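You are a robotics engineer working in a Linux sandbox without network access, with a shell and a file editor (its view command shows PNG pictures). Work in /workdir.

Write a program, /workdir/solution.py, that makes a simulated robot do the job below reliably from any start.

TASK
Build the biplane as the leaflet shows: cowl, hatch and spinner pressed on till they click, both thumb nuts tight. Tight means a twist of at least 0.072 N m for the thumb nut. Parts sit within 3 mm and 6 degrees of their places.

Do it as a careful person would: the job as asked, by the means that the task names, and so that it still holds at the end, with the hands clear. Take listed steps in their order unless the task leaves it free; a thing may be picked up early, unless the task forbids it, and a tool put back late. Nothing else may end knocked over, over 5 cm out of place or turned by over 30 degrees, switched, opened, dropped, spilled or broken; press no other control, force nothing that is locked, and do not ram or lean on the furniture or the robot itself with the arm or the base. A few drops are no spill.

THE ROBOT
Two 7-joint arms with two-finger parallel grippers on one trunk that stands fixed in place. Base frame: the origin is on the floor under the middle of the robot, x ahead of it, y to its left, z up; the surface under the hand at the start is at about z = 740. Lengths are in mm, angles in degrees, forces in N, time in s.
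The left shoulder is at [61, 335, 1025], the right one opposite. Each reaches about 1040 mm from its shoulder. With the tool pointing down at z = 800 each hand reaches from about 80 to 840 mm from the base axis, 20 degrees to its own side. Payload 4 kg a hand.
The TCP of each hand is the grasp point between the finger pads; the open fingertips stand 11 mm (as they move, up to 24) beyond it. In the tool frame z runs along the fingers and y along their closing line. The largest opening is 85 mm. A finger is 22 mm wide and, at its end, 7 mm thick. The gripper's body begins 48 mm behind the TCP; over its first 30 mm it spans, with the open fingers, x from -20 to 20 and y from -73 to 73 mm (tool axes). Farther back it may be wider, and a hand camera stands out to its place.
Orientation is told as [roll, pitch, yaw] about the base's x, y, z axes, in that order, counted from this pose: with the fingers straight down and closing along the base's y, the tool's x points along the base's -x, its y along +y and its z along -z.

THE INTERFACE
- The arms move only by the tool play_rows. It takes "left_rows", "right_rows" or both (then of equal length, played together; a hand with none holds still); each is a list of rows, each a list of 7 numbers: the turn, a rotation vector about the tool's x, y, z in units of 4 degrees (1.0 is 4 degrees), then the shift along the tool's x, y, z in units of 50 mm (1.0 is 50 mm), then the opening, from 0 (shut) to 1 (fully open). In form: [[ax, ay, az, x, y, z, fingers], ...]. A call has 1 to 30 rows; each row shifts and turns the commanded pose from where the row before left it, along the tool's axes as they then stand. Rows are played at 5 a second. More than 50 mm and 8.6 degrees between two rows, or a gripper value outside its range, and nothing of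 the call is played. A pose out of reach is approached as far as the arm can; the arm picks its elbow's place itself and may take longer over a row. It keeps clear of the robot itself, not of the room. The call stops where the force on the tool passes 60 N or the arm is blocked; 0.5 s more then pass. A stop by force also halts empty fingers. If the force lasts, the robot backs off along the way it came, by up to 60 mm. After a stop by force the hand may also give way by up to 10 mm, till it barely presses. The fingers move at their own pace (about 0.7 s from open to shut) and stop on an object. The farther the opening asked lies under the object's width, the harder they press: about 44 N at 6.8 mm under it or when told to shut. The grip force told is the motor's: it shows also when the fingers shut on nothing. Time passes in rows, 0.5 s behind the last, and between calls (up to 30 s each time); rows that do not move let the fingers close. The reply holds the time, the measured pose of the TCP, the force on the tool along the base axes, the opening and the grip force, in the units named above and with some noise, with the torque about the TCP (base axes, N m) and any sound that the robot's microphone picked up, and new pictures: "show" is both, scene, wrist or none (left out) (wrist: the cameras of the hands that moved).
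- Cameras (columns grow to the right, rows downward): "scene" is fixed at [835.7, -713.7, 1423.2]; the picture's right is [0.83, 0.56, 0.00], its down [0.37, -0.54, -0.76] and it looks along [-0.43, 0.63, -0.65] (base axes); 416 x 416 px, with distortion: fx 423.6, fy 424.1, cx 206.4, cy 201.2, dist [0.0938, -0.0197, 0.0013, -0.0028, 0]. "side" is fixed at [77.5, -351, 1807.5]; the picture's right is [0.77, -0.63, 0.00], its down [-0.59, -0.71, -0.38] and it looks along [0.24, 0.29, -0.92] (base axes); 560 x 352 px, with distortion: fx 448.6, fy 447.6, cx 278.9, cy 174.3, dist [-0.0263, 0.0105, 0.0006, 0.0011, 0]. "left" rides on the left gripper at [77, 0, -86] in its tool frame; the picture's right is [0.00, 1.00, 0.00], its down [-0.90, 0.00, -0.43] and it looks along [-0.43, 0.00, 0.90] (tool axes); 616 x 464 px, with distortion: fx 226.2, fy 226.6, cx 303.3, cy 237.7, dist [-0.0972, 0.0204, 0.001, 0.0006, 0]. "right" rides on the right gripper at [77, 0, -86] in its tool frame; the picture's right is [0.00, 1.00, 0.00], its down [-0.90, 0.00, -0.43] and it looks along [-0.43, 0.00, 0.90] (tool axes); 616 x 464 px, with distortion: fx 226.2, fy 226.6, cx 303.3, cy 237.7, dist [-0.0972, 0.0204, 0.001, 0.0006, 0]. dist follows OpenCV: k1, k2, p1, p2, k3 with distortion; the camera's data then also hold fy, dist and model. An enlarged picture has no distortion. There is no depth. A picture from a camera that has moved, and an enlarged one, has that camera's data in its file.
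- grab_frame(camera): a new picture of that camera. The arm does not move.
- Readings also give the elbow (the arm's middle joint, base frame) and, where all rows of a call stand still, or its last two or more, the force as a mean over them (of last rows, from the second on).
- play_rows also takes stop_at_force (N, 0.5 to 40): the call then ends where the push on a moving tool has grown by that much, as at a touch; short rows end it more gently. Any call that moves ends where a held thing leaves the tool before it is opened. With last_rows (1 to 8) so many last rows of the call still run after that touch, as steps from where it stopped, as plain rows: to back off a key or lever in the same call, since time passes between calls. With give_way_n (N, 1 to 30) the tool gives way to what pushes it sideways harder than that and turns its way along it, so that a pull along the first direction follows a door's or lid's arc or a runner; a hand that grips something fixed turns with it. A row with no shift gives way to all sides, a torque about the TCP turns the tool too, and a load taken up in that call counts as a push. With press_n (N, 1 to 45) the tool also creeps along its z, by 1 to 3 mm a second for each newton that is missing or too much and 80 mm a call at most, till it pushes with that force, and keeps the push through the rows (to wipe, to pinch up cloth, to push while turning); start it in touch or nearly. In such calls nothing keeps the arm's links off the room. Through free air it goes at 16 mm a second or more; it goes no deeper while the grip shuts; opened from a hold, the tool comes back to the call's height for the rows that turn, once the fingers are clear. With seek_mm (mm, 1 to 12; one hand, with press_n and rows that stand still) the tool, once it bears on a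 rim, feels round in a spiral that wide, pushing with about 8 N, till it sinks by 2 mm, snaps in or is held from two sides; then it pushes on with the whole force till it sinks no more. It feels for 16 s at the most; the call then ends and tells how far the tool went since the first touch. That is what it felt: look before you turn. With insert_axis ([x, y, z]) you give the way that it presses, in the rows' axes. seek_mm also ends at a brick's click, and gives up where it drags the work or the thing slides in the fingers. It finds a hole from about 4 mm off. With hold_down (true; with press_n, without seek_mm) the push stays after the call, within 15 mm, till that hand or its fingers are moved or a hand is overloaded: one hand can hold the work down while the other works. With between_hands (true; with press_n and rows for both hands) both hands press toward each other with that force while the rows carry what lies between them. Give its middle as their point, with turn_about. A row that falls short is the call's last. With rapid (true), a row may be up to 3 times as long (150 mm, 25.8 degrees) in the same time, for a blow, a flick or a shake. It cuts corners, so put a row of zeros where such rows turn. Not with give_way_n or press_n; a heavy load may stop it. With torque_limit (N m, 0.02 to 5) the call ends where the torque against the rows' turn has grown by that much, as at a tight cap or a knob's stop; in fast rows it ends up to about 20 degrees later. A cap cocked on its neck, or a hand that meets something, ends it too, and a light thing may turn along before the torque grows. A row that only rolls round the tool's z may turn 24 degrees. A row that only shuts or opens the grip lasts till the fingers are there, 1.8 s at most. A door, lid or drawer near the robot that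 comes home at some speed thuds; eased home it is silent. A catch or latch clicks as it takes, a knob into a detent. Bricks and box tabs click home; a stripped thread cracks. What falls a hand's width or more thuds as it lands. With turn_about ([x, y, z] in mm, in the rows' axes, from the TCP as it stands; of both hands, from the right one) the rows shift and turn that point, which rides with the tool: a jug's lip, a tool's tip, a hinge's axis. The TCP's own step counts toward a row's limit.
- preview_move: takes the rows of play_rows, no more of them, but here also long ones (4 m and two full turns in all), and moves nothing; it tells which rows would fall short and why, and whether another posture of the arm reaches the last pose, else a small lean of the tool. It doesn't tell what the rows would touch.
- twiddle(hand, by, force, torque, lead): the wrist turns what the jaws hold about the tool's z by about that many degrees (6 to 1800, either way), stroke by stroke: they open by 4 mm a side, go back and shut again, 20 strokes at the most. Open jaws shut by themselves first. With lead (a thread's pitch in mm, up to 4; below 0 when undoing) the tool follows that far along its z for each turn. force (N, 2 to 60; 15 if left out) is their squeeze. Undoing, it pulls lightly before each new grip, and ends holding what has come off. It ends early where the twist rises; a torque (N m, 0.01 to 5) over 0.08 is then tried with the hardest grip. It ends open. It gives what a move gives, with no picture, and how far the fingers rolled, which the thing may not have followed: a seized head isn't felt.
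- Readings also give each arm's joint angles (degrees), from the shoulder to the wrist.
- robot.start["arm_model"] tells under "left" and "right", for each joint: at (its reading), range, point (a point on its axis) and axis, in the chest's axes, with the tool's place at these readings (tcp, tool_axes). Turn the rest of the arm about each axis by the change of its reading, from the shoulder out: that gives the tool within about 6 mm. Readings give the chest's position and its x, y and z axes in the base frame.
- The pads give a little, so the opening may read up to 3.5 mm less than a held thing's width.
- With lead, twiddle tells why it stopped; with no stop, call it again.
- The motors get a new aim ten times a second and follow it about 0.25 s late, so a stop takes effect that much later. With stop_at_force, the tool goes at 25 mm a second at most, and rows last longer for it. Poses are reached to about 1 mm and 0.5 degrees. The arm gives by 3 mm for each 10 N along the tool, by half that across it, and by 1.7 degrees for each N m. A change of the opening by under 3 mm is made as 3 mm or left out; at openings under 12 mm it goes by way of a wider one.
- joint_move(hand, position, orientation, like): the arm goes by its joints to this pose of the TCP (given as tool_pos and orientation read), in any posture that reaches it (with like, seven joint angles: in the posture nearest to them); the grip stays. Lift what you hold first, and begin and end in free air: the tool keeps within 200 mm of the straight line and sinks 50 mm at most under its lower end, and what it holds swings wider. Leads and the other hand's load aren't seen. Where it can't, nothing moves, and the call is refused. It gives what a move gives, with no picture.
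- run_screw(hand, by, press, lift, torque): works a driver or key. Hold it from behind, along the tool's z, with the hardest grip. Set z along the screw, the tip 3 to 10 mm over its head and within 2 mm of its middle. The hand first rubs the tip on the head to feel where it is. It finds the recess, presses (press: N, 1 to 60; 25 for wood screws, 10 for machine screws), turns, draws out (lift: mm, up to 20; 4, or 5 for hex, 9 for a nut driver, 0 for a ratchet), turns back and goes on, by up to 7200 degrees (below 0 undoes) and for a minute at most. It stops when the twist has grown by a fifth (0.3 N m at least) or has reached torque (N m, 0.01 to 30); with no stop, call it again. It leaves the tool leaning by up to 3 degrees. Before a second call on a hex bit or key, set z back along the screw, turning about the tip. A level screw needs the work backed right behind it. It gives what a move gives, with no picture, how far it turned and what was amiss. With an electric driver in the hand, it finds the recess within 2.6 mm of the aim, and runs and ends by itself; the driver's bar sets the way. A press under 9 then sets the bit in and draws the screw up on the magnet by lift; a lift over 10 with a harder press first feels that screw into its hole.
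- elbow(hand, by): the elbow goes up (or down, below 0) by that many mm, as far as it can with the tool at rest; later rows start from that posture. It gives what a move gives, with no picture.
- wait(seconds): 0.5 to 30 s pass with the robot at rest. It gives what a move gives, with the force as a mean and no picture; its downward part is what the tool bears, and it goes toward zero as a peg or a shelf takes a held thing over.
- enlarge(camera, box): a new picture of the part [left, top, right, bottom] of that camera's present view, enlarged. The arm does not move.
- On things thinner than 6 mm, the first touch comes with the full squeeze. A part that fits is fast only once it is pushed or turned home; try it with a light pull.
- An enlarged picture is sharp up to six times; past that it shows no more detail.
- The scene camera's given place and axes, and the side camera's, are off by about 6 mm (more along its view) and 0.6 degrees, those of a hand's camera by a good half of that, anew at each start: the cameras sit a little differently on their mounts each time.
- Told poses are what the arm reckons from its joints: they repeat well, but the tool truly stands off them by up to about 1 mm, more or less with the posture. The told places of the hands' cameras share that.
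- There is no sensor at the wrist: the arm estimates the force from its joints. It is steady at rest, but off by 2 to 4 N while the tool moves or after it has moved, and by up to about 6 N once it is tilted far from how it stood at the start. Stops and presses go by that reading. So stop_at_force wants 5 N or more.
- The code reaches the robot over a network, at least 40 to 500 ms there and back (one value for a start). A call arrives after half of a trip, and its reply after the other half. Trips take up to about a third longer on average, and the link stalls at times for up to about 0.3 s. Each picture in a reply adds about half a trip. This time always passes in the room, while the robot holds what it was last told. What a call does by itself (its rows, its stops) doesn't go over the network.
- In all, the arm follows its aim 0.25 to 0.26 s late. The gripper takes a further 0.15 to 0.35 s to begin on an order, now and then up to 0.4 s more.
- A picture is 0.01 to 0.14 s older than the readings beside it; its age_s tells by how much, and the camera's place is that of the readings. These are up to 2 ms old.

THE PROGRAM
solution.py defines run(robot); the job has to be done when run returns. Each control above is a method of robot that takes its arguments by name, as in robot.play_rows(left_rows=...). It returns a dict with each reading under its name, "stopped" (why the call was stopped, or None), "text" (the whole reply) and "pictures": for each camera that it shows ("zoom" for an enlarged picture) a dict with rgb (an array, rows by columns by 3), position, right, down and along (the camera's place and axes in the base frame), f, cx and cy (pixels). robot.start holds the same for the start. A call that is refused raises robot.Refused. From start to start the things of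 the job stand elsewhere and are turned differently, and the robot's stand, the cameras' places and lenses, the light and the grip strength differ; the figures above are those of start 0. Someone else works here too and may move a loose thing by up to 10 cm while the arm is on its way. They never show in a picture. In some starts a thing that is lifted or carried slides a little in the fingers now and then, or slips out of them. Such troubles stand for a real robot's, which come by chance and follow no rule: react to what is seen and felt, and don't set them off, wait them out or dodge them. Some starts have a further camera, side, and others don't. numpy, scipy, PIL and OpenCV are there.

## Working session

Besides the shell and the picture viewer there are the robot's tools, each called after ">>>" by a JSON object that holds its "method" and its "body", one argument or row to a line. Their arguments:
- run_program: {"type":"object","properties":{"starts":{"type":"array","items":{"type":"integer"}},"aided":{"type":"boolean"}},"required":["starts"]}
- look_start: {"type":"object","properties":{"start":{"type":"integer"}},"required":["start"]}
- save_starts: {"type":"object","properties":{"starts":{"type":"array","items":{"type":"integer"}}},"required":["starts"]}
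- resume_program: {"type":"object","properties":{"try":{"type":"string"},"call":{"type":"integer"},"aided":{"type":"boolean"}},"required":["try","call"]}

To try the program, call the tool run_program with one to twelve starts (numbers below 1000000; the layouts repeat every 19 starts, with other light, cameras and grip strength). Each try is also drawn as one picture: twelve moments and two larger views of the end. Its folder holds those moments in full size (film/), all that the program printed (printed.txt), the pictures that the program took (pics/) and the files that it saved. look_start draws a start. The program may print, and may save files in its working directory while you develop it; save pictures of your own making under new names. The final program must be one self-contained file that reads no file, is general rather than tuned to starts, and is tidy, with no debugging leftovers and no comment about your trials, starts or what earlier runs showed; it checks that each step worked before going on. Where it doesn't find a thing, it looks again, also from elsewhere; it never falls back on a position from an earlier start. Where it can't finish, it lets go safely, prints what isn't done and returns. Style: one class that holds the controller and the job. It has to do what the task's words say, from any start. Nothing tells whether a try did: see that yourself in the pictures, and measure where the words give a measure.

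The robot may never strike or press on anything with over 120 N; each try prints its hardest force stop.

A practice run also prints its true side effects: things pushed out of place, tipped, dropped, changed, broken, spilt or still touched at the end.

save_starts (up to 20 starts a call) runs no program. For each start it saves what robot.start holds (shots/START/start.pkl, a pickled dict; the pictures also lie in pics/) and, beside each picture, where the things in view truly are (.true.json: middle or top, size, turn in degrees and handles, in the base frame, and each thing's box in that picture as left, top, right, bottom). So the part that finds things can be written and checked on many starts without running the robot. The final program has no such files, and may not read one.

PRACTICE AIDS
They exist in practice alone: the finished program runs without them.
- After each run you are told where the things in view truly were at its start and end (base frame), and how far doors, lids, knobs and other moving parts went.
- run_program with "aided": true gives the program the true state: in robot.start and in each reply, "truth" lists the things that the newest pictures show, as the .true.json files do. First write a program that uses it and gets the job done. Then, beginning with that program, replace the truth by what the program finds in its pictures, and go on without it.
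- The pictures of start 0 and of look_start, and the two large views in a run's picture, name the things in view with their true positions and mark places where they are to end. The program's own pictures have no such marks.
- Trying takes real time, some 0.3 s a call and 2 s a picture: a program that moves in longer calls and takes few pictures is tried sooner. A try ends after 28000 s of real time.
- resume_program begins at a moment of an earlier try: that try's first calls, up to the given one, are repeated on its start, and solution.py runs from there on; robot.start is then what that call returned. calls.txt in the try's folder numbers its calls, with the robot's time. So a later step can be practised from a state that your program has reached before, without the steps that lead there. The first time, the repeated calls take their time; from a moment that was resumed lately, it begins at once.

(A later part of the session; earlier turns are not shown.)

```bash
cd /workdir && wc -l src/*.py dev/*.py && cat mk.sh && cat src/a_geom.py
```

```text
   616 src/a_geom.py
   174 src/b_motion.py
   275 src/c_vision.py
   212 src/d_search.py
   542 src/e_handle.py
   187 src/f_job.py
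     4 dev/all.py
   124 dev/ba.py
    56 dev/base.py
   136 dev/debug.py
     8 dev/e1.py
    12 dev/e2.py
    37 dev/e3.py
    24 dev/e4.py
    23 dev/e5.py
    24 dev/e6.py
     5 dev/ed.py
    28 dev/fus.py
    14 dev/mont.py
    22 dev/off.py
    92 dev/parts.py
     4 dev/r1.py
    14 dev/r2.py
     9 dev/r3.py
    12 dev/r4.py
    32 dev/shots.py
    13 dev/t1.py
    18 dev/t2.py
     7 dev/t3.py
    12 dev/t4.py
     4 dev/t5.py
    30 dev/t6.py
    10 dev/tri.py
    29 dev/tune.py
  2809 total
#!/bin/bash
cd /workdir; if [ -z "$1" ]; then cat src/*.py > solution.py; else cat src/*.py dev/debug.py $1 > solution.py; fi; python3 -m py_compile solution.py
"""Builds the biplane kit as its leaflet shows.

Every part is found by fitting a model of its edges to the hand cameras' pictures: before it is
gripped, again in the fingers, and once more after it has been let go on the plane.

Poses are 4 x 4 matrices, lengths are in mm and angles in degrees.  The board's frame has its origin
on the mat under the middle of the two wing studs, x towards the plane's tail and z up.  A part's own
frame has the board's axes when the part sits on the plane.
"""
from collections import namedtuple
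from functools import lru_cache
from itertools import islice, product, zip_longest

import cv2
import numpy as np
from scipy.linalg import null_space
from scipy.ndimage import gaussian_filter1d
from scipy.optimize import least_squares
from scipy.spatial import ConvexHull, Delaunay
from scipy.spatial.transform import Rotation

inv = np.linalg.inv
norm = np.linalg.norm


# ---------------------------------------------------------------------------------------- poses

def frame(x=0.0, y=0.0, z=0.0, yaw=0.0, pitch=0.0, roll=0.0):
    pose = np.eye(4)
    pose[:3, :3] = Rotation.from_euler("xyz", [roll, pitch, yaw], degrees=True).as_matrix()
    pose[:3, 3] = x, y, z
    return pose


def from_step(step):
    """The pose of a shift and a rotation vector, six numbers."""
    pose = np.eye(4)
    pose[:3, :3] = Rotation.from_rotvec(step[3:], degrees=True).as_matrix()
    pose[:3, 3] = step[:3]
    return pose


def to_step(pose):
    return np.r_[pose[:3, 3], Rotation.from_matrix(pose[:3, :3]).as_rotvec(degrees=True)]


def apply(pose, points):
    return np.asarray(points, float) @ pose[:3, :3].T + pose[:3, 3]


def shifted(pose, shift):
    """The pose moved along the axes of the frame that it is given in."""
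    return frame(*shift) @ pose


def raised(pose, height):
    return shifted(pose, (0, 0, height))


def wrap(angle):
    return (angle + 180) % 360 - 180


def heading(pose):
    """The turn of a pose about the vertical, with its lean taken out."""
    return np.degrees(np.arctan2(pose[1, 0] - pose[0, 1], pose[0, 0] + pose[1, 1]))


def levelled(pose):
    return frame(*pose[:3, 3], heading(pose))


def angle_between(a, b):
    return np.degrees(np.arccos(np.clip(np.dot(a, b), -1, 1)))


DOWN = frame(pitch=180)     # the tool with its fingers straight down, closing along y


# --------------------------------------------------------------------------------------- shapes

# edges: sharp edges and printed lines; rounds: point clouds of curved bodies, seen by their
# outlines; bodies, solids: the corners and the face planes of convex bodies, which hide things and are
# in the hand's way; tints: its colours, before a "|" those that it is looked for by.
Shape = namedtuple("Shape", "edges rounds solids corners bodies tints")

# The logarithms of red and of blue over green, less those of the mat.
TINTS = {"mat": (0, 0), "table": (0.08, 0.32), "grey": (0.2, 0.13), "wood": (0.32, -0.12), "gold": (0.33, -0.55),
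         "yellow": (0.42, -1.15), "red": (1.05, -0.1), "green": (-0.22, -0.28), "blue": (-0.1, 0.58)}


def shape(edges=(), rounds=(), bodies=(), tints=" ".join(TINTS)):
    solids = [np.unique(ConvexHull(body).equations.round(4), axis=0) for body in bodies]
    edges = np.concatenate(edges) if len(edges) else np.zeros((0, 2, 3))
    return Shape(edges, list(rounds), solids, np.concatenate(bodies), bodies, tints)


def line(points, closed=False):
    points = np.array(points, float)
    segments = np.stack([points, np.roll(points, -1, axis=0)], axis=1)
    return segments if closed else segments[:-1]


def rect(x0, x1, y0, y1, z):
    return line([(x0, y0, z), (x1, y0, z), (x1, y1, z), (x0, y1, z)], True)


def box(x0, x1, y0, y1, z0, z1):
    return np.array(list(product((x0, x1), (y0, y1), (z0, z1))), float)


def ring(centre, radius, axis=2, count=24):
    angles = (np.arange(count) + 0.5) * 2 * np.pi / count
    points = np.zeros((count, 3))
    points[:, [i for i in range(3) if i != axis]] = np.c_[np.cos(angles), np.sin(angles)]
    return points * radius * (1 + 3.3 / count ** 2) + centre


def circle(centre, radius, axis=2, count=24):
    return line(ring(centre, radius, axis, count), True)


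def turned(profile, axis, centre=(0, 0, 0), count=24):
    """A round body from (place along the axis, radius) pairs."""
    return np.concatenate([ring(centre + np.eye(3)[axis] * at, r, axis, count) for at, r in profile])


def prism(outline, axis, low, high):
    """The corners of an outline drawn out along an axis."""
    return np.concatenate([np.insert(np.array(outline, float), axis, at, axis=1) for at in (low, high)])


def prism_edges(outline, axis, low, high):
    near, far = np.split(prism(outline, axis, low, high), 2)
    return np.concatenate([line(near, True), line(far, True), np.stack([near, far], axis=1)])


def mirrored(points):
    """The points and their mirror images in y."""
    return np.concatenate([points, np.array(points) * (1, -1, 1)])


def both_sides(bodies):
    return bodies + [body * (1, -1, 1) for body in bodies]


def fingertip(width):
    """How far the fingertips stand beyond the TCP at this opening."""
    return 24.3 + 57.15 * (np.sqrt(1 - (width / 114.3 - 0.09) ** 2) - 0.996)


def hand_boxes(width):
    """The gripper at this opening, with its camera and wrist, in the tool's frame."""
    half, tip = width / 2, fingertip(width)
    finger = [(-11, 11, half, half + 7.5, tip - 37.5, tip),
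              (-11.5, 11.5, half + 4, half + 13.5, tip - 40, tip - 5),
              (-15, 15, max(half - 4, 0), half + 31, tip - 52, tip - 38),
              (-20, 20, 0, max(half + 32, 62), -95, min(tip - 50, -48))]
    other = [(x0, x1, -y1, -y0, z0, z1) for x0, x1, y0, y1, z0, z1 in finger]
    return finger + other + [(-56, 40, -40, 40, -170, -80), (64, 101, -24, 24, -120, -79),
                             (-48, 84, -48, 48, -260, -120)]


@lru_cache
def hand_shape(width, count=8):
    """The gripper's shape; with a count of None also that of its camera and wrist."""
    return shape(bodies=[box(*limits) for limits in hand_boxes(width)[:count]])


@lru_cache
def hand_points(width):
    """Points on the hand's surface, closest together on the fingers."""
    clouds = []
    for limits in hand_boxes(width):
        spacing = 3 if limits[5] > -10 else 8
        axes = [np.linspace(a, b, int((b - a) / spacing) + 2) for a, b in np.reshape(limits, (3, 2))]
        grid = np.stack(np.meshgrid(*axes), axis=-1).reshape(-1, 3)
        clouds.append(grid[((grid == limits[::2]) | (grid == limits[1::2])).any(axis=1)])
    return np.concatenate(clouds)


def hands_apart(one, other, margin=2.5):
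    """Whether two hands with these grips on one part can both open."""
    points = apply(one.tool, hand_points(round(one.width) + 10))
    return all(clearance(points, [(hand_shape(round(other.width) + gap, None), other.tool)], 3) >= margin
               for gap in (0, 16))


def surface_points(body):
    """A shape's corners and points along its edges."""
    shares = np.linspace(0, 1, 12)[:, None, None]
    return np.r_[body.corners, (body.edges[:, 0] * shares + body.edges[:, 1] * (1 - shares)).reshape(-1, 3)]


def centroid(body):
    cells = np.concatenate([cloud[Delaunay(cloud).simplices] for cloud in body.bodies])
    return np.average(cells.mean(axis=1), axis=0, weights=np.abs(np.linalg.det(cells[:, 1:] - cells[:, :1])))


def hidden(points, eye, things):
    """Which of the points cannot be seen from the eye for the (shape, pose) things."""
    result = np.zeros(len(points), bool)
    for body, pose in things:
        back = inv(pose)
        local = apply(back, points)
        rays = apply(back, eye) - local
        for planes in body.solids:
            outside = local @ planes[:, :3].T + planes[:, 3] + 0.25
            slope = rays @ planes[:, :3].T
            slope[np.abs(slope) < 1e-9] = 1e-9
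            crossing = -outside / slope
            enter = np.where(slope < 0, crossing, 0).max(axis=1)
            leave = np.where(slope > 0, crossing, 1).min(axis=1)
            result |= np.maximum(enter, 0) < np.minimum(leave, 1)
    return result


def clearance(points, things, enough=25.0):
    """The least distance from the points to the (shape, pose) things; below 0 inside one."""
    least = enough
    for body, pose in things:
        local = apply(inv(pose), points)
        near = (local > body.corners.min(axis=0) - enough) & (local < body.corners.max(axis=0) + enough)
        local = local[near.all(axis=1)]
        for planes in body.solids if len(local) else ():
            least = min(least, (local @ planes[:, :3].T + planes[:, 3]).max(axis=1).min())
    return least


# -------------------------------------------------------------------------------------- the kit

def fuselage_shape():
    deck = [(-58, 0), (-58, 15.5), (-62.7, 15.5), (-62.7, 11.8), (-65.9, 11.8), (-65.9, 18.9),
            (95.7, 18.9), (143.2, 12), (182.1, 12), (182.1, 0)]
    side = [line([(x, y, 60) for x, y in deck]),
            line([(-65.9, 18.9, 60), (-65.9, 18.9, 22), (95.7, 18.9, 22)]),
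            line([(-16.9, 19, 25.5), (19.9, 19, 25.5), (19.9, 19, 32.4), (-16.9, 19, 32.4)], True)]
    top = [rect(-53.5, -24.5, -15.5, 15.5, 63), rect(-51.5, -26.5, -10.5, 10.5, 63),
           rect(40.5, 87.5, -15.5, 15.5, 63), rect(43.5, 84.5, -9.5, 9.5, 63),
           rect(-14, 14, -33, 33, 111.8), rect(154.6, 177.6, -2.5, 2.5, 60)]
    pillars = [np.r_[box(x - 2, x + 2, 12, 16, 60, 61), box(at - 2, at + 2, 24, 28, 108, 109)]
               for x, at in ((-15, -9), (24, 9))]
    bodies = [box(-65.9, 95.7, -18.9, 18.9, 22, 60), box(-14, 14, -33, 33, 108.7, 111.8),
              np.r_[box(95, 95.7, -18.9, 18.9, 22, 60), box(143, 143.2, -12, 12, 44, 60)],
              box(143, 182.1, -12, 12, 44, 60), box(-53.5, -24.5, -15.5, 15.5, 60, 63),
              box(40.5, 87.5, -15.5, 15.5, 60, 63), box(152, 182, -8, 8, 0, 44)]
    bodies += both_sides(pillars + [box(-2.5, 2.5, 21.5, 26.5, 111, 128), box(146, 150, 6, 10, 60, 68),
                                    box(-73, -27, 39, 61, 0, 8), box(-68, -32, 44, 56, 0, 36),
                                    np.r_[box(-62, -36, 0, 19, 20, 26), box(-52, -48, 44, 45, 16, 20)]])
    return shape([mirrored(np.concatenate(side))] + top, bodies=bodies, tints="red wood grey")


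def stands_shape():
    bodies = [box(-33, -14.5, 218, 252, 0, 6), box(-47, -33, 228, 242, 0, 5),
              box(-14.5, -4, 330, 340, 0, 36), box(-52, -41, -345, -335, 0, 36),
              box(143, 181, 170, 187, 0, 11)]
    bodies += both_sides([box(82, 112, 127, 143, 0, 8)])
    bodies += [box(x0, x1, y - 6, y + 6, 0, 12) for x0, x1, y in (
        (55, 111, 268), (55, 111, 342), (132, 196, 258), (132, 196, 344), (52, 116, -258),
        (52, 116, -344), (132, 196, -160), (132, 196, -320))]
    return shape(bodies=bodies, tints="wood gold grey")


def block_shape(length, width, height, tints):
    def outline(inset, z):
        return rect(inset - length / 2, length / 2 - inset, inset - width / 2, width / 2 - inset, z)

    foot, waist, top = outline(2, 0), outline(0, 2), outline(0.2, height - 0.25)
    uprights = np.stack([outline(0.15, 2)[:, 0], top[:, 0]], axis=1)
    return shape([foot, waist, top, uprights], [], [np.r_[foot[:, 0], waist[:, 0], top[:, 0]]], tints)


def cover_shape(length, marks, tints, dome=()):
    half = [(19, 0), (19, 10.4), (17, 14.6), (13, 18)]
    outline = half + [(-y, z) for y, z in half[::-1]]
    ends = -length / 2, length / 2
    edges = prism_edges(outline, 0, *ends)
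    edges = edges[~(edges[:, :, 2] == 10.4).all(axis=1)]
    return shape([edges, *marks], [], [prism(outline, 0, *ends), *dome], tints)


def hatch_shape():
    foot = ring((0, 0, 18), np.array([23.1, 11, 0]))
    dome = np.r_[foot, ring((0, 0, 24), np.array([16, 7.5, 0]), count=12), [(0, 0, 27)]]
    return cover_shape(54, [line(foot, True)], "red | grey blue table", [dome])


def cowl_shape():
    return cover_shape(36, [rect(x - 0.8, x + 0.8, -8, 8, 18) for x in (-9, -3, 3, 9)], "grey wood mat")


def motor_shape():
    plate = [(-15, -16), (15, -16), (15, 16), (-15, 16)]
    can = turned([(-9, 11), (-24, 11), (-26, 10)], 0)
    collar = turned([(-26, 5), (-29, 5)], 0)
    shaft = turned([(-29, 2), (-41, 2), (-42, 1.1)], 0, count=12)
    return shape([prism_edges(plate, 0, -4, 0), circle((-26, 0, 0), 10, 0)], [can, collar, shaft],
                 [prism(plate, 0, -4, 0), can, collar, shaft, turned([(-4, 9), (-9, 9)], 0)], "gold wood | yellow grey")


def propeller_shape():
    hub = turned([(0, 6.75), (-8, 6.75)], 0)
    chords = np.array([(3.7, 8, 3.1), (3.6, 15, 5.4), (2.3, 23, 6.5), (1.4, 31, 5.1), (0.8, 37, 3.4), (0.5, 40, 1.7)])
    blades = [np.r_[chords, chords[::-1] * (-1, 1, -1)] * (1, end, end) - (4, 0, 0) for end in (1, -1)]
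    return shape([line(blade) for blade in blades], [hub],
                 [hub, *(np.r_[blade, blade + (0.3, 0, 0)] for blade in blades)], "grey wood")


def spinner_shape():
    cone = turned([(0, 8), (-7.5, 8), (-11.5, 7), (-15, 5), (-17.3, 2.6), (-18.3, 0.6)], 0)
    return shape([], [cone], [cone], "yellow")


def tailplane_shape():
    half = [(-6, 14), (3.2, 49.2), (5.5, 53.2), (12, 57.6), (18, 58), (27.7, 57.7), (33.4, 52.8),
            (36, 48.4)]
    outline = half + [(x, -y) for x, y in half[::-1]]
    marks = [circle((0, 8, 5), 2.5, count=12), line([(5, 36, 5), (34, 36, 5)]),
             line([(5, 46, 5), (34, 46, 5)])]
    faces = [line(corners, True) for corners in np.split(prism(outline, 2, 0, 5), 2)]
    return shape(faces + [mirrored(np.concatenate(marks)), rect(6.6, 29.4, -2.3, 2.3, 5)],
                 [], [prism(outline, 2, 0, 5)], "yellow red | grey")


def fin_shape():
    blade = [(-15.6, 0), (-17.8, 1.2), (-18.5, 3.1), (0.8, 43.1), (8, 47.8), (17, 47.8), (24.2, 37.7),
             (25.1, 14.2), (22.4, 1.8), (20.2, 0)]
    tab = [(11, 0), (11, -9.5), (9.5, -11), (-9.5, -11), (-11, -9.5), (-11, 0)]
    return shape([prism_edges(blade + tab, 1, -2, 2)], [], [prism(blade, 1, -2, 2), prism(tab, 1, -2, 2)],
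                 "red | wood grey")


AEROFOIL = [(-24, 3.4), (-22.5, 5.1), (-19, 7), (-13, 8), (8, 8), (21, 5.9), (34.1, 2.4)]


def wing_body(root, tip):
    section = np.array(AEROFOIL + [(34, 0), (-22, 0)])
    stations = [(root, 1), (tip - 17, 1), (tip - 9, 0.93), (tip - 3, 0.7), (tip, 0.3)]
    return np.concatenate([np.insert((section - (3, 3)) * size + (3, 3), 1, y, axis=1)
                           for y, size in stations])


def wing_ribs(places):
    return [line([(x, y, z) for x, z in AEROFOIL]) for y in places]


def lower_wing_shape(side):
    flip = np.array([1, side, 1])
    body = prism(AEROFOIL + [(34, 0), (-22, 0)], 1, 0, 114)
    tongue = np.r_[box(-16.5, 19.5, -14.5, 0, 1, 7), box(-15, 18, -16.3, 0, 2.5, 5.5)]
    edges = wing_ribs((0, 99.8, 113.8)) + [
        rect(-10.2, 10.2, 86.7, 90.9, 8), line([(-16.5, 0, 7), (-16.5, -14.5, 7)]),
        line([(19.5, 0, 7), (19.5, -14.5, 7)]), line([(34.1, 0, 2.4), (34.1, 112, 2.4)]),
        line([(-24, 0, 3.4), (-24, 112, 3.4)])]
    return shape([edge * flip for edge in edges], [],
                 [body * flip, wing_body(0, 131) * flip, tongue * flip], "yellow red wood | grey")


def upper_wing_shape():
    half = wing_ribs((134.2, 148.2)) + [
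        rect(-10.8, 10.8, 104.8, 111.4, 8), circle((0, 24, 8), 2.65, count=12),
        line([(34.1, 0, 2.4), (34.1, 146, 2.4)]), line([(-24, 0, 3.4), (-24, 146, 3.4)])]
    return shape([mirrored(np.concatenate(half))], [], [mirrored(wing_body(0, 165))], "yellow red | grey")


def strut_shape():
    foot, head = [(14, 3), (9, 17)], [(9, 64), (14, 78)]
    lower_tab, upper_tab = [(8.5, -7), (10, -4.8), (10, 0)], [(10, 78), (10, 83.5)]
    flange = [(-12, -6), (12, -6), (12, 6), (-12, 6)]
    edges = [line([(end * x, y, z) for x, z in half])
             for half in (foot + head + upper_tab, lower_tab) for end in (1, -1) for y in (-2, 2)]
    edges += [prism_edges(flange, 2, 0, 3), rect(-8.5, 8.5, -0.75, 0.75, 86), rect(-8.5, 8.5, -0.75, 0.75, -7)]
    edges += [line([(x, -2, 78), (x, 2, 78)]) for x in (-14, 14)]
    flares = [prism([(end * x, z) for x, z in half for end in (1, -1)], 1, -2, 2) for half in (foot, head)]
    return shape(edges, [], [prism(flange, 2, 0, 3), box(-9, 9, -2, 2, -7, 86), *flares], "wood | grey")


def nut_shape():
    knob, boss = turned([(4, 8.7), (13, 8.7)], 2), turned([(0, 7), (4, 7)], 2)
    rims = [circle((0, 0, z), radius) for z, radius in ((0, 3.4), (0, 7), (4, 7), (4, 8.5), (13, 8.5), (13, 2.6))]
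    return shape(rims, [knob], [knob, boss], "grey wood")


FUSELAGE = fuselage_shape()
STANDS = stands_shape()
PROPELLER_DISC = shape(bodies=[turned([(0, 40), (-8, 40)], 0)])
TABLE_Z = -12
MAT_HEIGHT = 740.0 - TABLE_Z
# A little under the mat and the table, which the fingertips may brush.
GROUND = shape(bodies=[box(-151, 205, -410, 410, -40, -1.5), box(-900, 900, -900, 900, -60, TABLE_Z - 1.5)])
EASEL = shape(bodies=[prism([(222, TABLE_Z), (375, 275), (520, TABLE_Z)], 1, -240, 260)])


def beyond_mat(points):
    """How far points in the board's frame lie outside the mat; below 0 on it."""
    return np.maximum(np.abs(points[..., 0] - 27) - 178, np.abs(points[..., 1]) - 410)


# A pair of opposite faces for the pads.  pose: their middle, with y along the closing line; width: how
# far apart they are; face: half their size in x and z; reach: how far past it the fingertips may go;
# offset: where in x the pads had best have their middle.
Hold = namedtuple("Hold", "pose width face reach offset", defaults=(0,))
# tool: the tool's pose in the part's frame; cost: what speaks against this grip.
Grip = namedtuple("Grip", "tool width cost")


def grips_on(hold):
    """The grips on a hold from every side, with the fingers slid along it and drawn back."""
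    spots = np.array(list(product(np.linspace(-1, 1, 15), (0,), np.linspace(-1, 1, 15))))
    spots *= hold.face[0], 0, hold.face[1]
    for flip, lean, slide, back in product((0, 180), range(0, 360, 15), (0, -5, 5, -10, 10), range(0, 16, 2)):
        tips = frame(hold.offset, yaw=flip, pitch=lean) @ frame(slide, 0, back - hold.reach)
        x, _, z = apply(inv(tips), spots).T
        under = (np.abs(x) <= 11) & (z >= 0) & (z <= 37)
        if under.mean() >= min(0.45, 10 / hold.face[0] / hold.face[1]) and z[under].max() >= 3.5:
            yield Grip(hold.pose @ tips @ DOWN @ frame(z=-fingertip(hold.width)), hold.width, 1.2 * abs(slide) + back)


# stand: where the kit presents the part (None: it lies loose); seat: its place on the plane; onto: the
# thing that takes it; way, depth: the direction in which it goes in, and how far; holds: the first is
# the best to mount it by; alike: the turns after which it is the same; aside: the step from before its
# seat to where it does not hide that; short: how far short of its seat a light push may leave it;
# beyond: how far past its seat that push aims (below 0 where the plane tips before a touch is felt);
# click: the most force to click it on, in N.
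Part = namedtuple("Part", "shape stand seat onto way depth holds alike aside short beyond click",
                  defaults=((0, 0, 0), 2.2, 4, 0))
DOWNWARD, AFT = (0, 0, -1), (1, 0, 0)
PITCH, THREAD = 0.8, 4.6    # of the studs, and how far a nut is screwed down them
ONE_WAY, TWO_WAYS, TWO_SIDES = [np.eye(4)], [np.eye(4), frame(yaw=180)], [np.eye(4), frame(roll=180)]


def block(length, width, height, tints, seat):
    holds = [Hold(frame(z=height / 2), width, (length / 2, height / 2), height / 2 - 3),
             Hold(frame(z=height / 2, yaw=90), length, (width / 2, height / 2), height / 2 - 3),
             Hold(frame(z=height / 2, roll=90), height, (length / 2, width / 2), width / 2 - 3)]
    return Part(block_shape(length, width, height, tints), None, seat, "fuselage", DOWNWARD, 63 - seat[2, 3],
                holds, TWO_WAYS)


def cover(body, length, seat):
    holds = [Hold(frame(z=5.5), 38, (length / 2, 5), 3), Hold(frame(z=8, yaw=90), length, (17, 8), 5)]
    return Part(body, None, seat, "fuselage", DOWNWARD, 14, holds, TWO_WAYS, short=2.9, click=24)


def chord_holds(middle, yaw, chord, face, reach, apart):
    """The holds across a wing: at its middle, and so far to either side that two hands have room."""
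    return [Hold(frame(*middle, yaw) @ frame(aside), chord, face, reach) for aside in (0, -apart, apart)]


def lower_wing(side, stand):
    return Part(lower_wing_shape(side), stand, frame(0, 19 * side, 25), "fuselage", (0, -side, 0), 16.5,
                chord_holds((5, 68 * side, 2), -90 * side, 58, (20, 2), 6.2, 32), ONE_WAY, (-45, 10 * side, 45),
                short=3, beyond=9)


def strut(side):
    return Part(strut_shape(), frame(97, 135 * side, 8), frame(0, 108 * side, 33),
                "left wing" if side > 0 else "right wing", DOWNWARD, 7,
                [Hold(frame(z=55), 4, (9, 20), 13), Hold(frame(z=34, yaw=90), 18, (2, 17), 6)], TWO_WAYS,
                (40, 0, 15), beyond=-1)


def thumb_nut(side):
    return Part(nut_shape(), None, frame(0, 24 * side, 120), "upper wing", DOWNWARD, 8.5,
                [Hold(frame(z=8), 17.5, (1, 5), 4)], [frame(yaw=yaw) for yaw in range(0, 360, 30)], (30, 0, 0),
                short=THREAD + 2.2, beyond=0)


PARTS = {       # in the leaflet's order
    "battery": block(40, 18, 24, "blue table | grey", frame(64, 0, 49)),
    "receiver": block(24, 20, 20, "green mat | grey", frame(-39, 0, 53)),
    "hatch": cover(hatch_shape(), 54, frame(64, 0, 60)),
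    "cowl": cover(cowl_shape(), 36, frame(-39, 0, 60)),
    "motor": Part(motor_shape(), frame(-20.8, 235, 16), frame(-58.3, 0, 44), "fuselage", DOWNWARD, 32,
                  [Hold(frame(-16.5, roll=roll), 22, (7.5, 1), 6, -4.5) for roll in (0, 90)], TWO_SIDES, (32, 0, 20)),
    "propeller": Part(propeller_shape(), frame(-14.8, 335, 30), frame(-87.3, 0, 44), "motor", AFT, 13,
                      [Hold(frame(-4), 80, (1, 2), 7)], TWO_SIDES, short=3),
    "spinner": Part(spinner_shape(), frame(-52.2, -340, 30, pitch=-3.5), frame(-95.3, 0, 44), "motor", AFT, 5,
                    [Hold(frame(-3.75), 16, (3.75, 1), 6, -8.75)], [frame(roll=roll) for roll in range(0, 360, 30)],
                    short=3, click=19),
    "tailplane": Part(tailplane_shape(), frame(70.5, 305, 12), frame(148, 0, 60), "fuselage", DOWNWARD, 8,
                      chord_holds((15, 0, 2.5), 90, 42, (11, 2.5), 1.5, 25), ONE_WAY, (42, 0, 0)),
    "fin": Part(fin_shape(), frame(163.2, 178.6, 11), frame(166.3, 0, 66), "tailplane", DOWNWARD, 12,
                [Hold(frame(5, 0, 25), 4, (12, 15), 7), Hold(frame(z=-5, yaw=90, pitch=90), 22, (4.5, 2), 2, 7.5)],
                ONE_WAY),
    "left wing": lower_wing(1, frame(158.7, 239.3, 12)),
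    "right wing": lower_wing(-1, frame(79, -239.2, 12)),
    "left strut": strut(1),
    "right strut": strut(-1),
    "upper wing": Part(upper_wing_shape(), frame(159, -240, 12), frame(0, 0, 112), "fuselage", DOWNWARD, 16.5,
                       chord_holds((5, 0, 2), 90, 58, (20, 2), 6.2, 45), ONE_WAY, (-62, 35, 0), short=7),
    "left nut": thumb_nut(1),
    "right nut": thumb_nut(-1),
}


def is_nut(name):
    return name.endswith("nut")


def is_flat(name):
    return name.endswith(("wing", "tailplane", "fin", "strut"))


def shape_of(what):
    return PARTS[what].shape if what in PARTS else FUSELAGE


def middle_of(name):
    corners = PARTS[name].shape.corners
    return (corners.min(axis=0) + corners.max(axis=0)) / 2


def middle_at(name, pose):
    return apply(pose, middle_of(name))


def size_of(name):
    return 2 * norm(PARTS[name].shape.corners - middle_of(name), axis=1).max()


def turn_between(name, a, b):
    """The least angle between two poses of a part."""
    cosine = max(np.trace((a @ turn)[:3, :3].T @ b[:3, :3]) - 1 for turn in PARTS[name].alike) / 2
    return np.degrees(np.arccos(np.clip(cosine, -1, 1)))


@lru_cache
def grips_of(name):
    """All grips on a part in which the fingers are clear of the rest of it."""
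    part, grips = PARTS[name], []
    for rank, hold in enumerate(part.holds):
        fingers = hand_points(round(hold.width) + 3)
        fingers = fingers[fingers[:, 2] > fingertip(hold.width) - 37]
        grips += [grip._replace(cost=grip.cost + 25 * (rank > 0)) for grip in grips_on(hold)
                  if clearance(apply(grip.tool, fingers), [(part.shape, np.eye(4))], 1) > 0.5]
    return grips


def ups(name, pose):
    """The vertical in a part's frame, for each of the turns after which it is the same."""
    return np.array([(pose @ turn)[2, :3] for turn in PARTS[name].alike])


def awkwardness(name, pose):
    """How far a part lies from the right way up, in degrees; more if it lies on a face of its best hold."""
    up = ups(name, pose)
    return np.min(angle_between(up, (0, 0, 1)) + 60 * np.abs(up @ PARTS[name].holds[0].pose[:3, 1]))


@lru_cache
def postures(name):
    """The poses in which a part can rest on the plane z = 0, with its centre of mass over the origin."""
    centre = centroid(PARTS[name].shape)
    corners = PARTS[name].shape.corners - centre
    faces = ConvexHull(corners).equations
    jolts = ring((0, 0, -np.cos(0.3)), np.sin(0.3))
    normals, found = [], []
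    for *normal, offset in sorted(faces, key=lambda face: -face[3] - 8 * np.abs(face[:3]).max()):
        pose = frame(z=-offset)
        pose[:3, :3] = Rotation.align_vectors([DOWNWARD], [normal])[0].as_matrix()
        stable = (corners @ pose[:3, :3].T @ jolts.T).max(axis=0).min() > -offset - 0.1
        if stable and all(angle_between(normal, known) > 25 for known in normals):
            normals += [turn[:3, :3] @ normal for turn in PARTS[name].alike]
            found.append(pose @ frame(*-centre))
    return found


def ways_down(name, held, width):
    """The leans of the hand at which it can let go of a part on the plane z = 0, over the origin.  Each
    is told as a cost, which counts how the part falls and how it comes to lie, and the part's pose."""
    ways = []
    for lean in (0, 15, -15, 30, -30, 45):
        tool = frame(pitch=-lean) @ DOWN
        pose = tool @ held
        bottom = apply(pose, PARTS[name].shape.corners)[:, 2].min()
        lowest = min(bottom, apply(tool, hand_shape(round(width), None).corners)[:, 2].min())
        falls = [angle_between(ups(name, pose), posture[2, :3]).min() for posture in postures(name)]
        fall, posture = min(falls), postures(name)[np.argmin(falls)]
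        cost = awkwardness(name, posture) + fall / 2 + 4 * max(0, fall - 25) + 3 * (bottom - lowest) + abs(lean) / 10
        ways.append((cost, shifted(pose, (*-middle_at(name, pose)[:2], -lowest))))
    return ways


def settled(name, pose):
    """The pose of a part at rest with the small lean taken out that only the fit has given it, and for
    a round one with its hold level."""
    if len(PARTS[name].alike) > 2:
        spins = (from_step(to_step(PARTS[name].alike[1]) * share) for share in np.linspace(-0.5, 0.5, 31))
        pose = min((pose @ spin for spin in spins), key=lambda each: awkwardness(name, each))
    for posture, turn in product(postures(name), PARTS[name].alike):
        up = pose[:3, :3] @ (posture @ turn)[2, :3]
        if angle_between(up, (0, 0, 1)) < 4:
            change, middle = np.eye(4), frame(*middle_at(name, pose))
            change[:3, :3] = Rotation.align_vectors([(0, 0, 1)], [up])[0].as_matrix()
            return middle @ change @ inv(middle) @ pose
    return pose


# rgb: the picture; camera: its told pose; lens: fx, fy, cx, cy and distortion; tool, width: its hand
# then; hands: the (shape, pose) of both hands and what they held.
View = namedtuple("View", "hand rgb camera lens tool width hands")
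# score: the share of the model's edge points that the pictures show; support: how many more they show
# than not; doubt: how far off it may be sideways.
Fit = namedtuple("Fit", "pose score support doubt", defaults=(0.0, -np.inf, np.inf))
# pose, target: the part's pose before and after; gap: how much wider than it the fingers come down.
Plan = namedtuple("Plan", "grip pose target gap")
# pose: the part's pose in the tool's frame; width: the opening at which the fingers stopped on it.
Load = namedtuple("Load", "name pose width")

HANDS = {"left": 1, "right": -1}
FULL_OPENING = 85.0
GOOD_FIT = 0.58
TOUCH = 6           # N
TIGHT = 0.14        # N m: twice what is asked, as the wrist feels it only roughly
```

```bash
cd /workdir && cat src/b_motion.py
```

```text
class BiplaneBuilder:
    """The controller and the job.  A step that goes wrong raises a RuntimeError, and is tried anew."""

    def __init__(self, robot):
        self.robot = robot
        self.reading = robot.start
        self.aim = {hand: self.tool(hand) for hand in HANDS}
        self.opening = {hand: FULL_OPENING for hand in HANDS}
        self.wide = {hand: robot.start["pictures"][hand] for hand in HANDS}
        self.told_mount = {hand: inv(self.tool(hand)) @ self.camera_pose(self.wide[hand]) for hand in HANDS}
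        self.mount_error = {hand: np.eye(4) for hand in HANDS}
        self.board = None       # the board's pose
        self.plane = None       # the same for the fuselage, which has some play on the board
        self.poses = {}         # where the parts that are not in a hand were last seen
        self.lost = {}          # where to look first for a part that has been lost sight of
        self.held = {}          # hand: Load
        self.mounted = []
        self.clicked = False    # whether a click has been heard since it was last listened for
        self.fast = False       # whether the part in work has clicked on or got tight

    @staticmethod
    def require(condition, complaint):
        if not condition:
            raise RuntimeError(complaint)

    @staticmethod
    def other(hand):
        return "right" if hand == "left" else "left"

    # ------------------------------------------------------------------------------- moving

    def tool(self, hand):
        roll, pitch, yaw = self.reading[hand + "_orientation"]
        return frame(*self.reading[hand + "_tool_pos"], yaw, pitch, roll) @ DOWN

    def width(self, hand):
        return self.reading[hand + "_grip_width"]

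    def force(self, hand):
        return np.array(self.reading[hand + "_ft_force"])

    def note(self, reply):
        self.reading = reply
        self.clicked |= "snap" in (reply.get("heard") or "")

    def wait(self):
        self.note(self.robot.wait(seconds=0.5))

    def rows(self, hand, start, goal, step=40.0, turn=8.0, spin=None):
        """Rows along a straight line, turning by spin about the vertical (the short way if None)."""
        if spin is None:
            spin = wrap(heading(goal @ DOWN) - heading(start @ DOWN))
        lean = to_step(inv(frame(yaw=spin) @ start) @ goal)[3:]
        shift = goal[:3, 3] - start[:3, 3]
        count = int(max(1, np.ceil(norm(shift) / step), np.ceil((abs(spin) + norm(lean)) / turn)))
        rows, before = [], start
        for share in np.arange(1, count + 1) / count:
            pose = frame(yaw=spin * share) @ start @ from_step(np.r_[0, 0, 0, lean * share])
            pose[:3, 3] = start[:3, 3] + shift * share
            change = to_step(inv(before) @ pose)
            rows.append([*(change[3:] / 4).tolist(), *(change[:3] / 50).tolist(),
                         self.opening[hand] / FULL_OPENING])
            before = pose
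        return rows

    def play(self, hand, rows, goal, **options):
        """Plays rows that end at goal; False if the hand was stopped or fell short."""
        for first in range(0, len(rows), 30):
            self.note(self.robot.play_rows(**{hand + "_rows": rows[first:first + 30]}, **options))
            if self.reading["stopped"]:
                break
        miss = to_step(inv(goal) @ self.tool(hand))
        arrived = not self.reading["stopped"] and norm(miss[:3]) < 25 and norm(miss[3:]) < 5
        if not arrived:
            self.wait()
        self.aim[hand] = goal if arrived else self.tool(hand)
        if hand in self.held and self.width(hand) < self.held[hand].width / 2:
            name, held, _ = self.held.pop(hand)
            self.lost[name] = middle_at(name, self.tool(hand) @ held)
            raise RuntimeError(f"the {name} slipped out of the fingers")
        return arrived

    def move(self, hand, goal, step=40.0, **options):
        start = self.aim[hand]
        if self.play(hand, self.rows(hand, start, goal, step), goal, **options):
            return True
        way = goal[:3, 3] - start[:3, 3]
        if "stop_at_force" in options and norm(way) > 1:
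            share = (self.tool(hand)[:3, 3] - start[:3, 3]) @ way / (way @ way)
            self.aim[hand] = shifted(start, way * share)
        return False

    def rest(self, hand):
        """Lets a hand in free air come to rest, and learns from what it misses its aim by."""
        self.wait()
        miss = to_step(inv(self.aim[hand]) @ self.tool(hand))
        near = norm(miss[:3]) < 1.3 and norm(miss[3:]) < 0.6
        self.aim[hand] = self.aim[hand] @ from_step(miss * (0.5 if near else 1))

    def set_fingers(self, hand, width):
        self.opening[hand] = float(np.clip(width, 0, FULL_OPENING))
        self.play(hand, self.rows(hand, self.aim[hand], self.aim[hand]) * 3, self.aim[hand])

    def reaches(self, hand, legs):
        """Whether the arm can follow these (pose, spin) legs from where it is."""
        rows, start = [], self.aim[hand]
        for goal, spin in legs:
            rows += self.rows(hand, start, goal, 1000, 45, spin)
            start = goal
        try:
            return "fall short" not in self.robot.preview_move(**{hand + "_rows": rows})["text"]
        except self.robot.Refused:
            return False

    def bearing(self, hand, pose):
        """The direction of a pose from the foot of this hand's arm."""
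        foot = self.robot.start["arm_model"][hand]["point"][0]
        return np.degrees(np.arctan2(pose[1, 3] - foot[1], pose[0, 3] - foot[0]))

    def spins(self, hand, start, goal, roll):
        """The turns about the vertical that lead to goal, each with the last joint's expected angle."""
        short = wrap(heading(goal @ DOWN) - heading(start @ DOWN))
        swing = wrap(self.bearing(hand, goal) - self.bearing(hand, start))
        options = [(spin, roll + HANDS[hand] * (swing - spin)) for spin in (short, short - 360, short + 360)]
        options.sort(key=lambda option: max(abs(option[1]), 150) + abs(option[0]) / 12)
        return [option for option in options if abs(option[1]) < 250]

    def safe_height(self, hand, tools=()):
        """The TCP's height at which the hand and its load, as they are now and as they are in these poses,
        pass over everything on the board."""
        corners = hand_shape(0, None).corners
        if hand in self.held:
            name, pose, _ = self.held[hand]
            corners = np.r_[corners, apply(pose, PARTS[name].shape.corners)]
        return self.board[2, 3] + 150 - min((corners @ tool[2, :3]).min() for tool in (self.aim[hand], *tools))

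    def routes(self, hand, start, goal, roll):
        """The ways up, across and down to goal: their legs, and the last joint's expected angle."""
        height = self.safe_height(hand, (start, goal))
        above_start = raised(start, max(0, height - start[2, 3]))
        above_goal = raised(goal, max(0, height - goal[2, 3]))
        return [([(above_start, None), (above_goal, spin), (goal, None)], end)
                for spin, end in self.spins(hand, start, goal, roll)]

    def route(self, hand, goal, then=(), later=None):
        """Legs to goal, from where the poses in then and, by another route, later can be reached too."""
        for legs, roll in self.routes(hand, self.aim[hand], goal, self.reading[hand + "_joint angles"][6]):
            near = legs + [(pose, None) for pose in then]
            if self.reaches(hand, near) and (later is None or any(
                    self.reaches(hand, near + more) for more, _ in self.routes(hand, near[-1][0], later, roll))):
                return legs
        return None

    def follow(self, hand, legs):
        rows, start = [], self.aim[hand]
        for goal, spin in legs:
            if spin or not np.allclose(start, goal):
                rows += self.rows(hand, start, goal, spin=spin)
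            start = goal
        return self.play(hand, rows, start) if rows else True

    def travel(self, hand, goal, then=()):
        legs = self.route(hand, goal, then)
        return legs is not None and self.follow(hand, legs)

    def park(self, hand):
        """Takes a hand out of the other's way, with its camera facing the board's middle."""
        side, height = HANDS[hand], self.board[2, 3] + 280
        place = frame(440, self.board[1, 3] / 2 + side * 440, height)
        if norm((self.aim[hand] - place)[:3, 3]) < 20:
            return True
        return any(self.travel(hand, place @ frame(yaw=yaw) @ DOWN)
                   for yaw in (-side * 90, heading(self.aim[hand] @ DOWN), 180))
```

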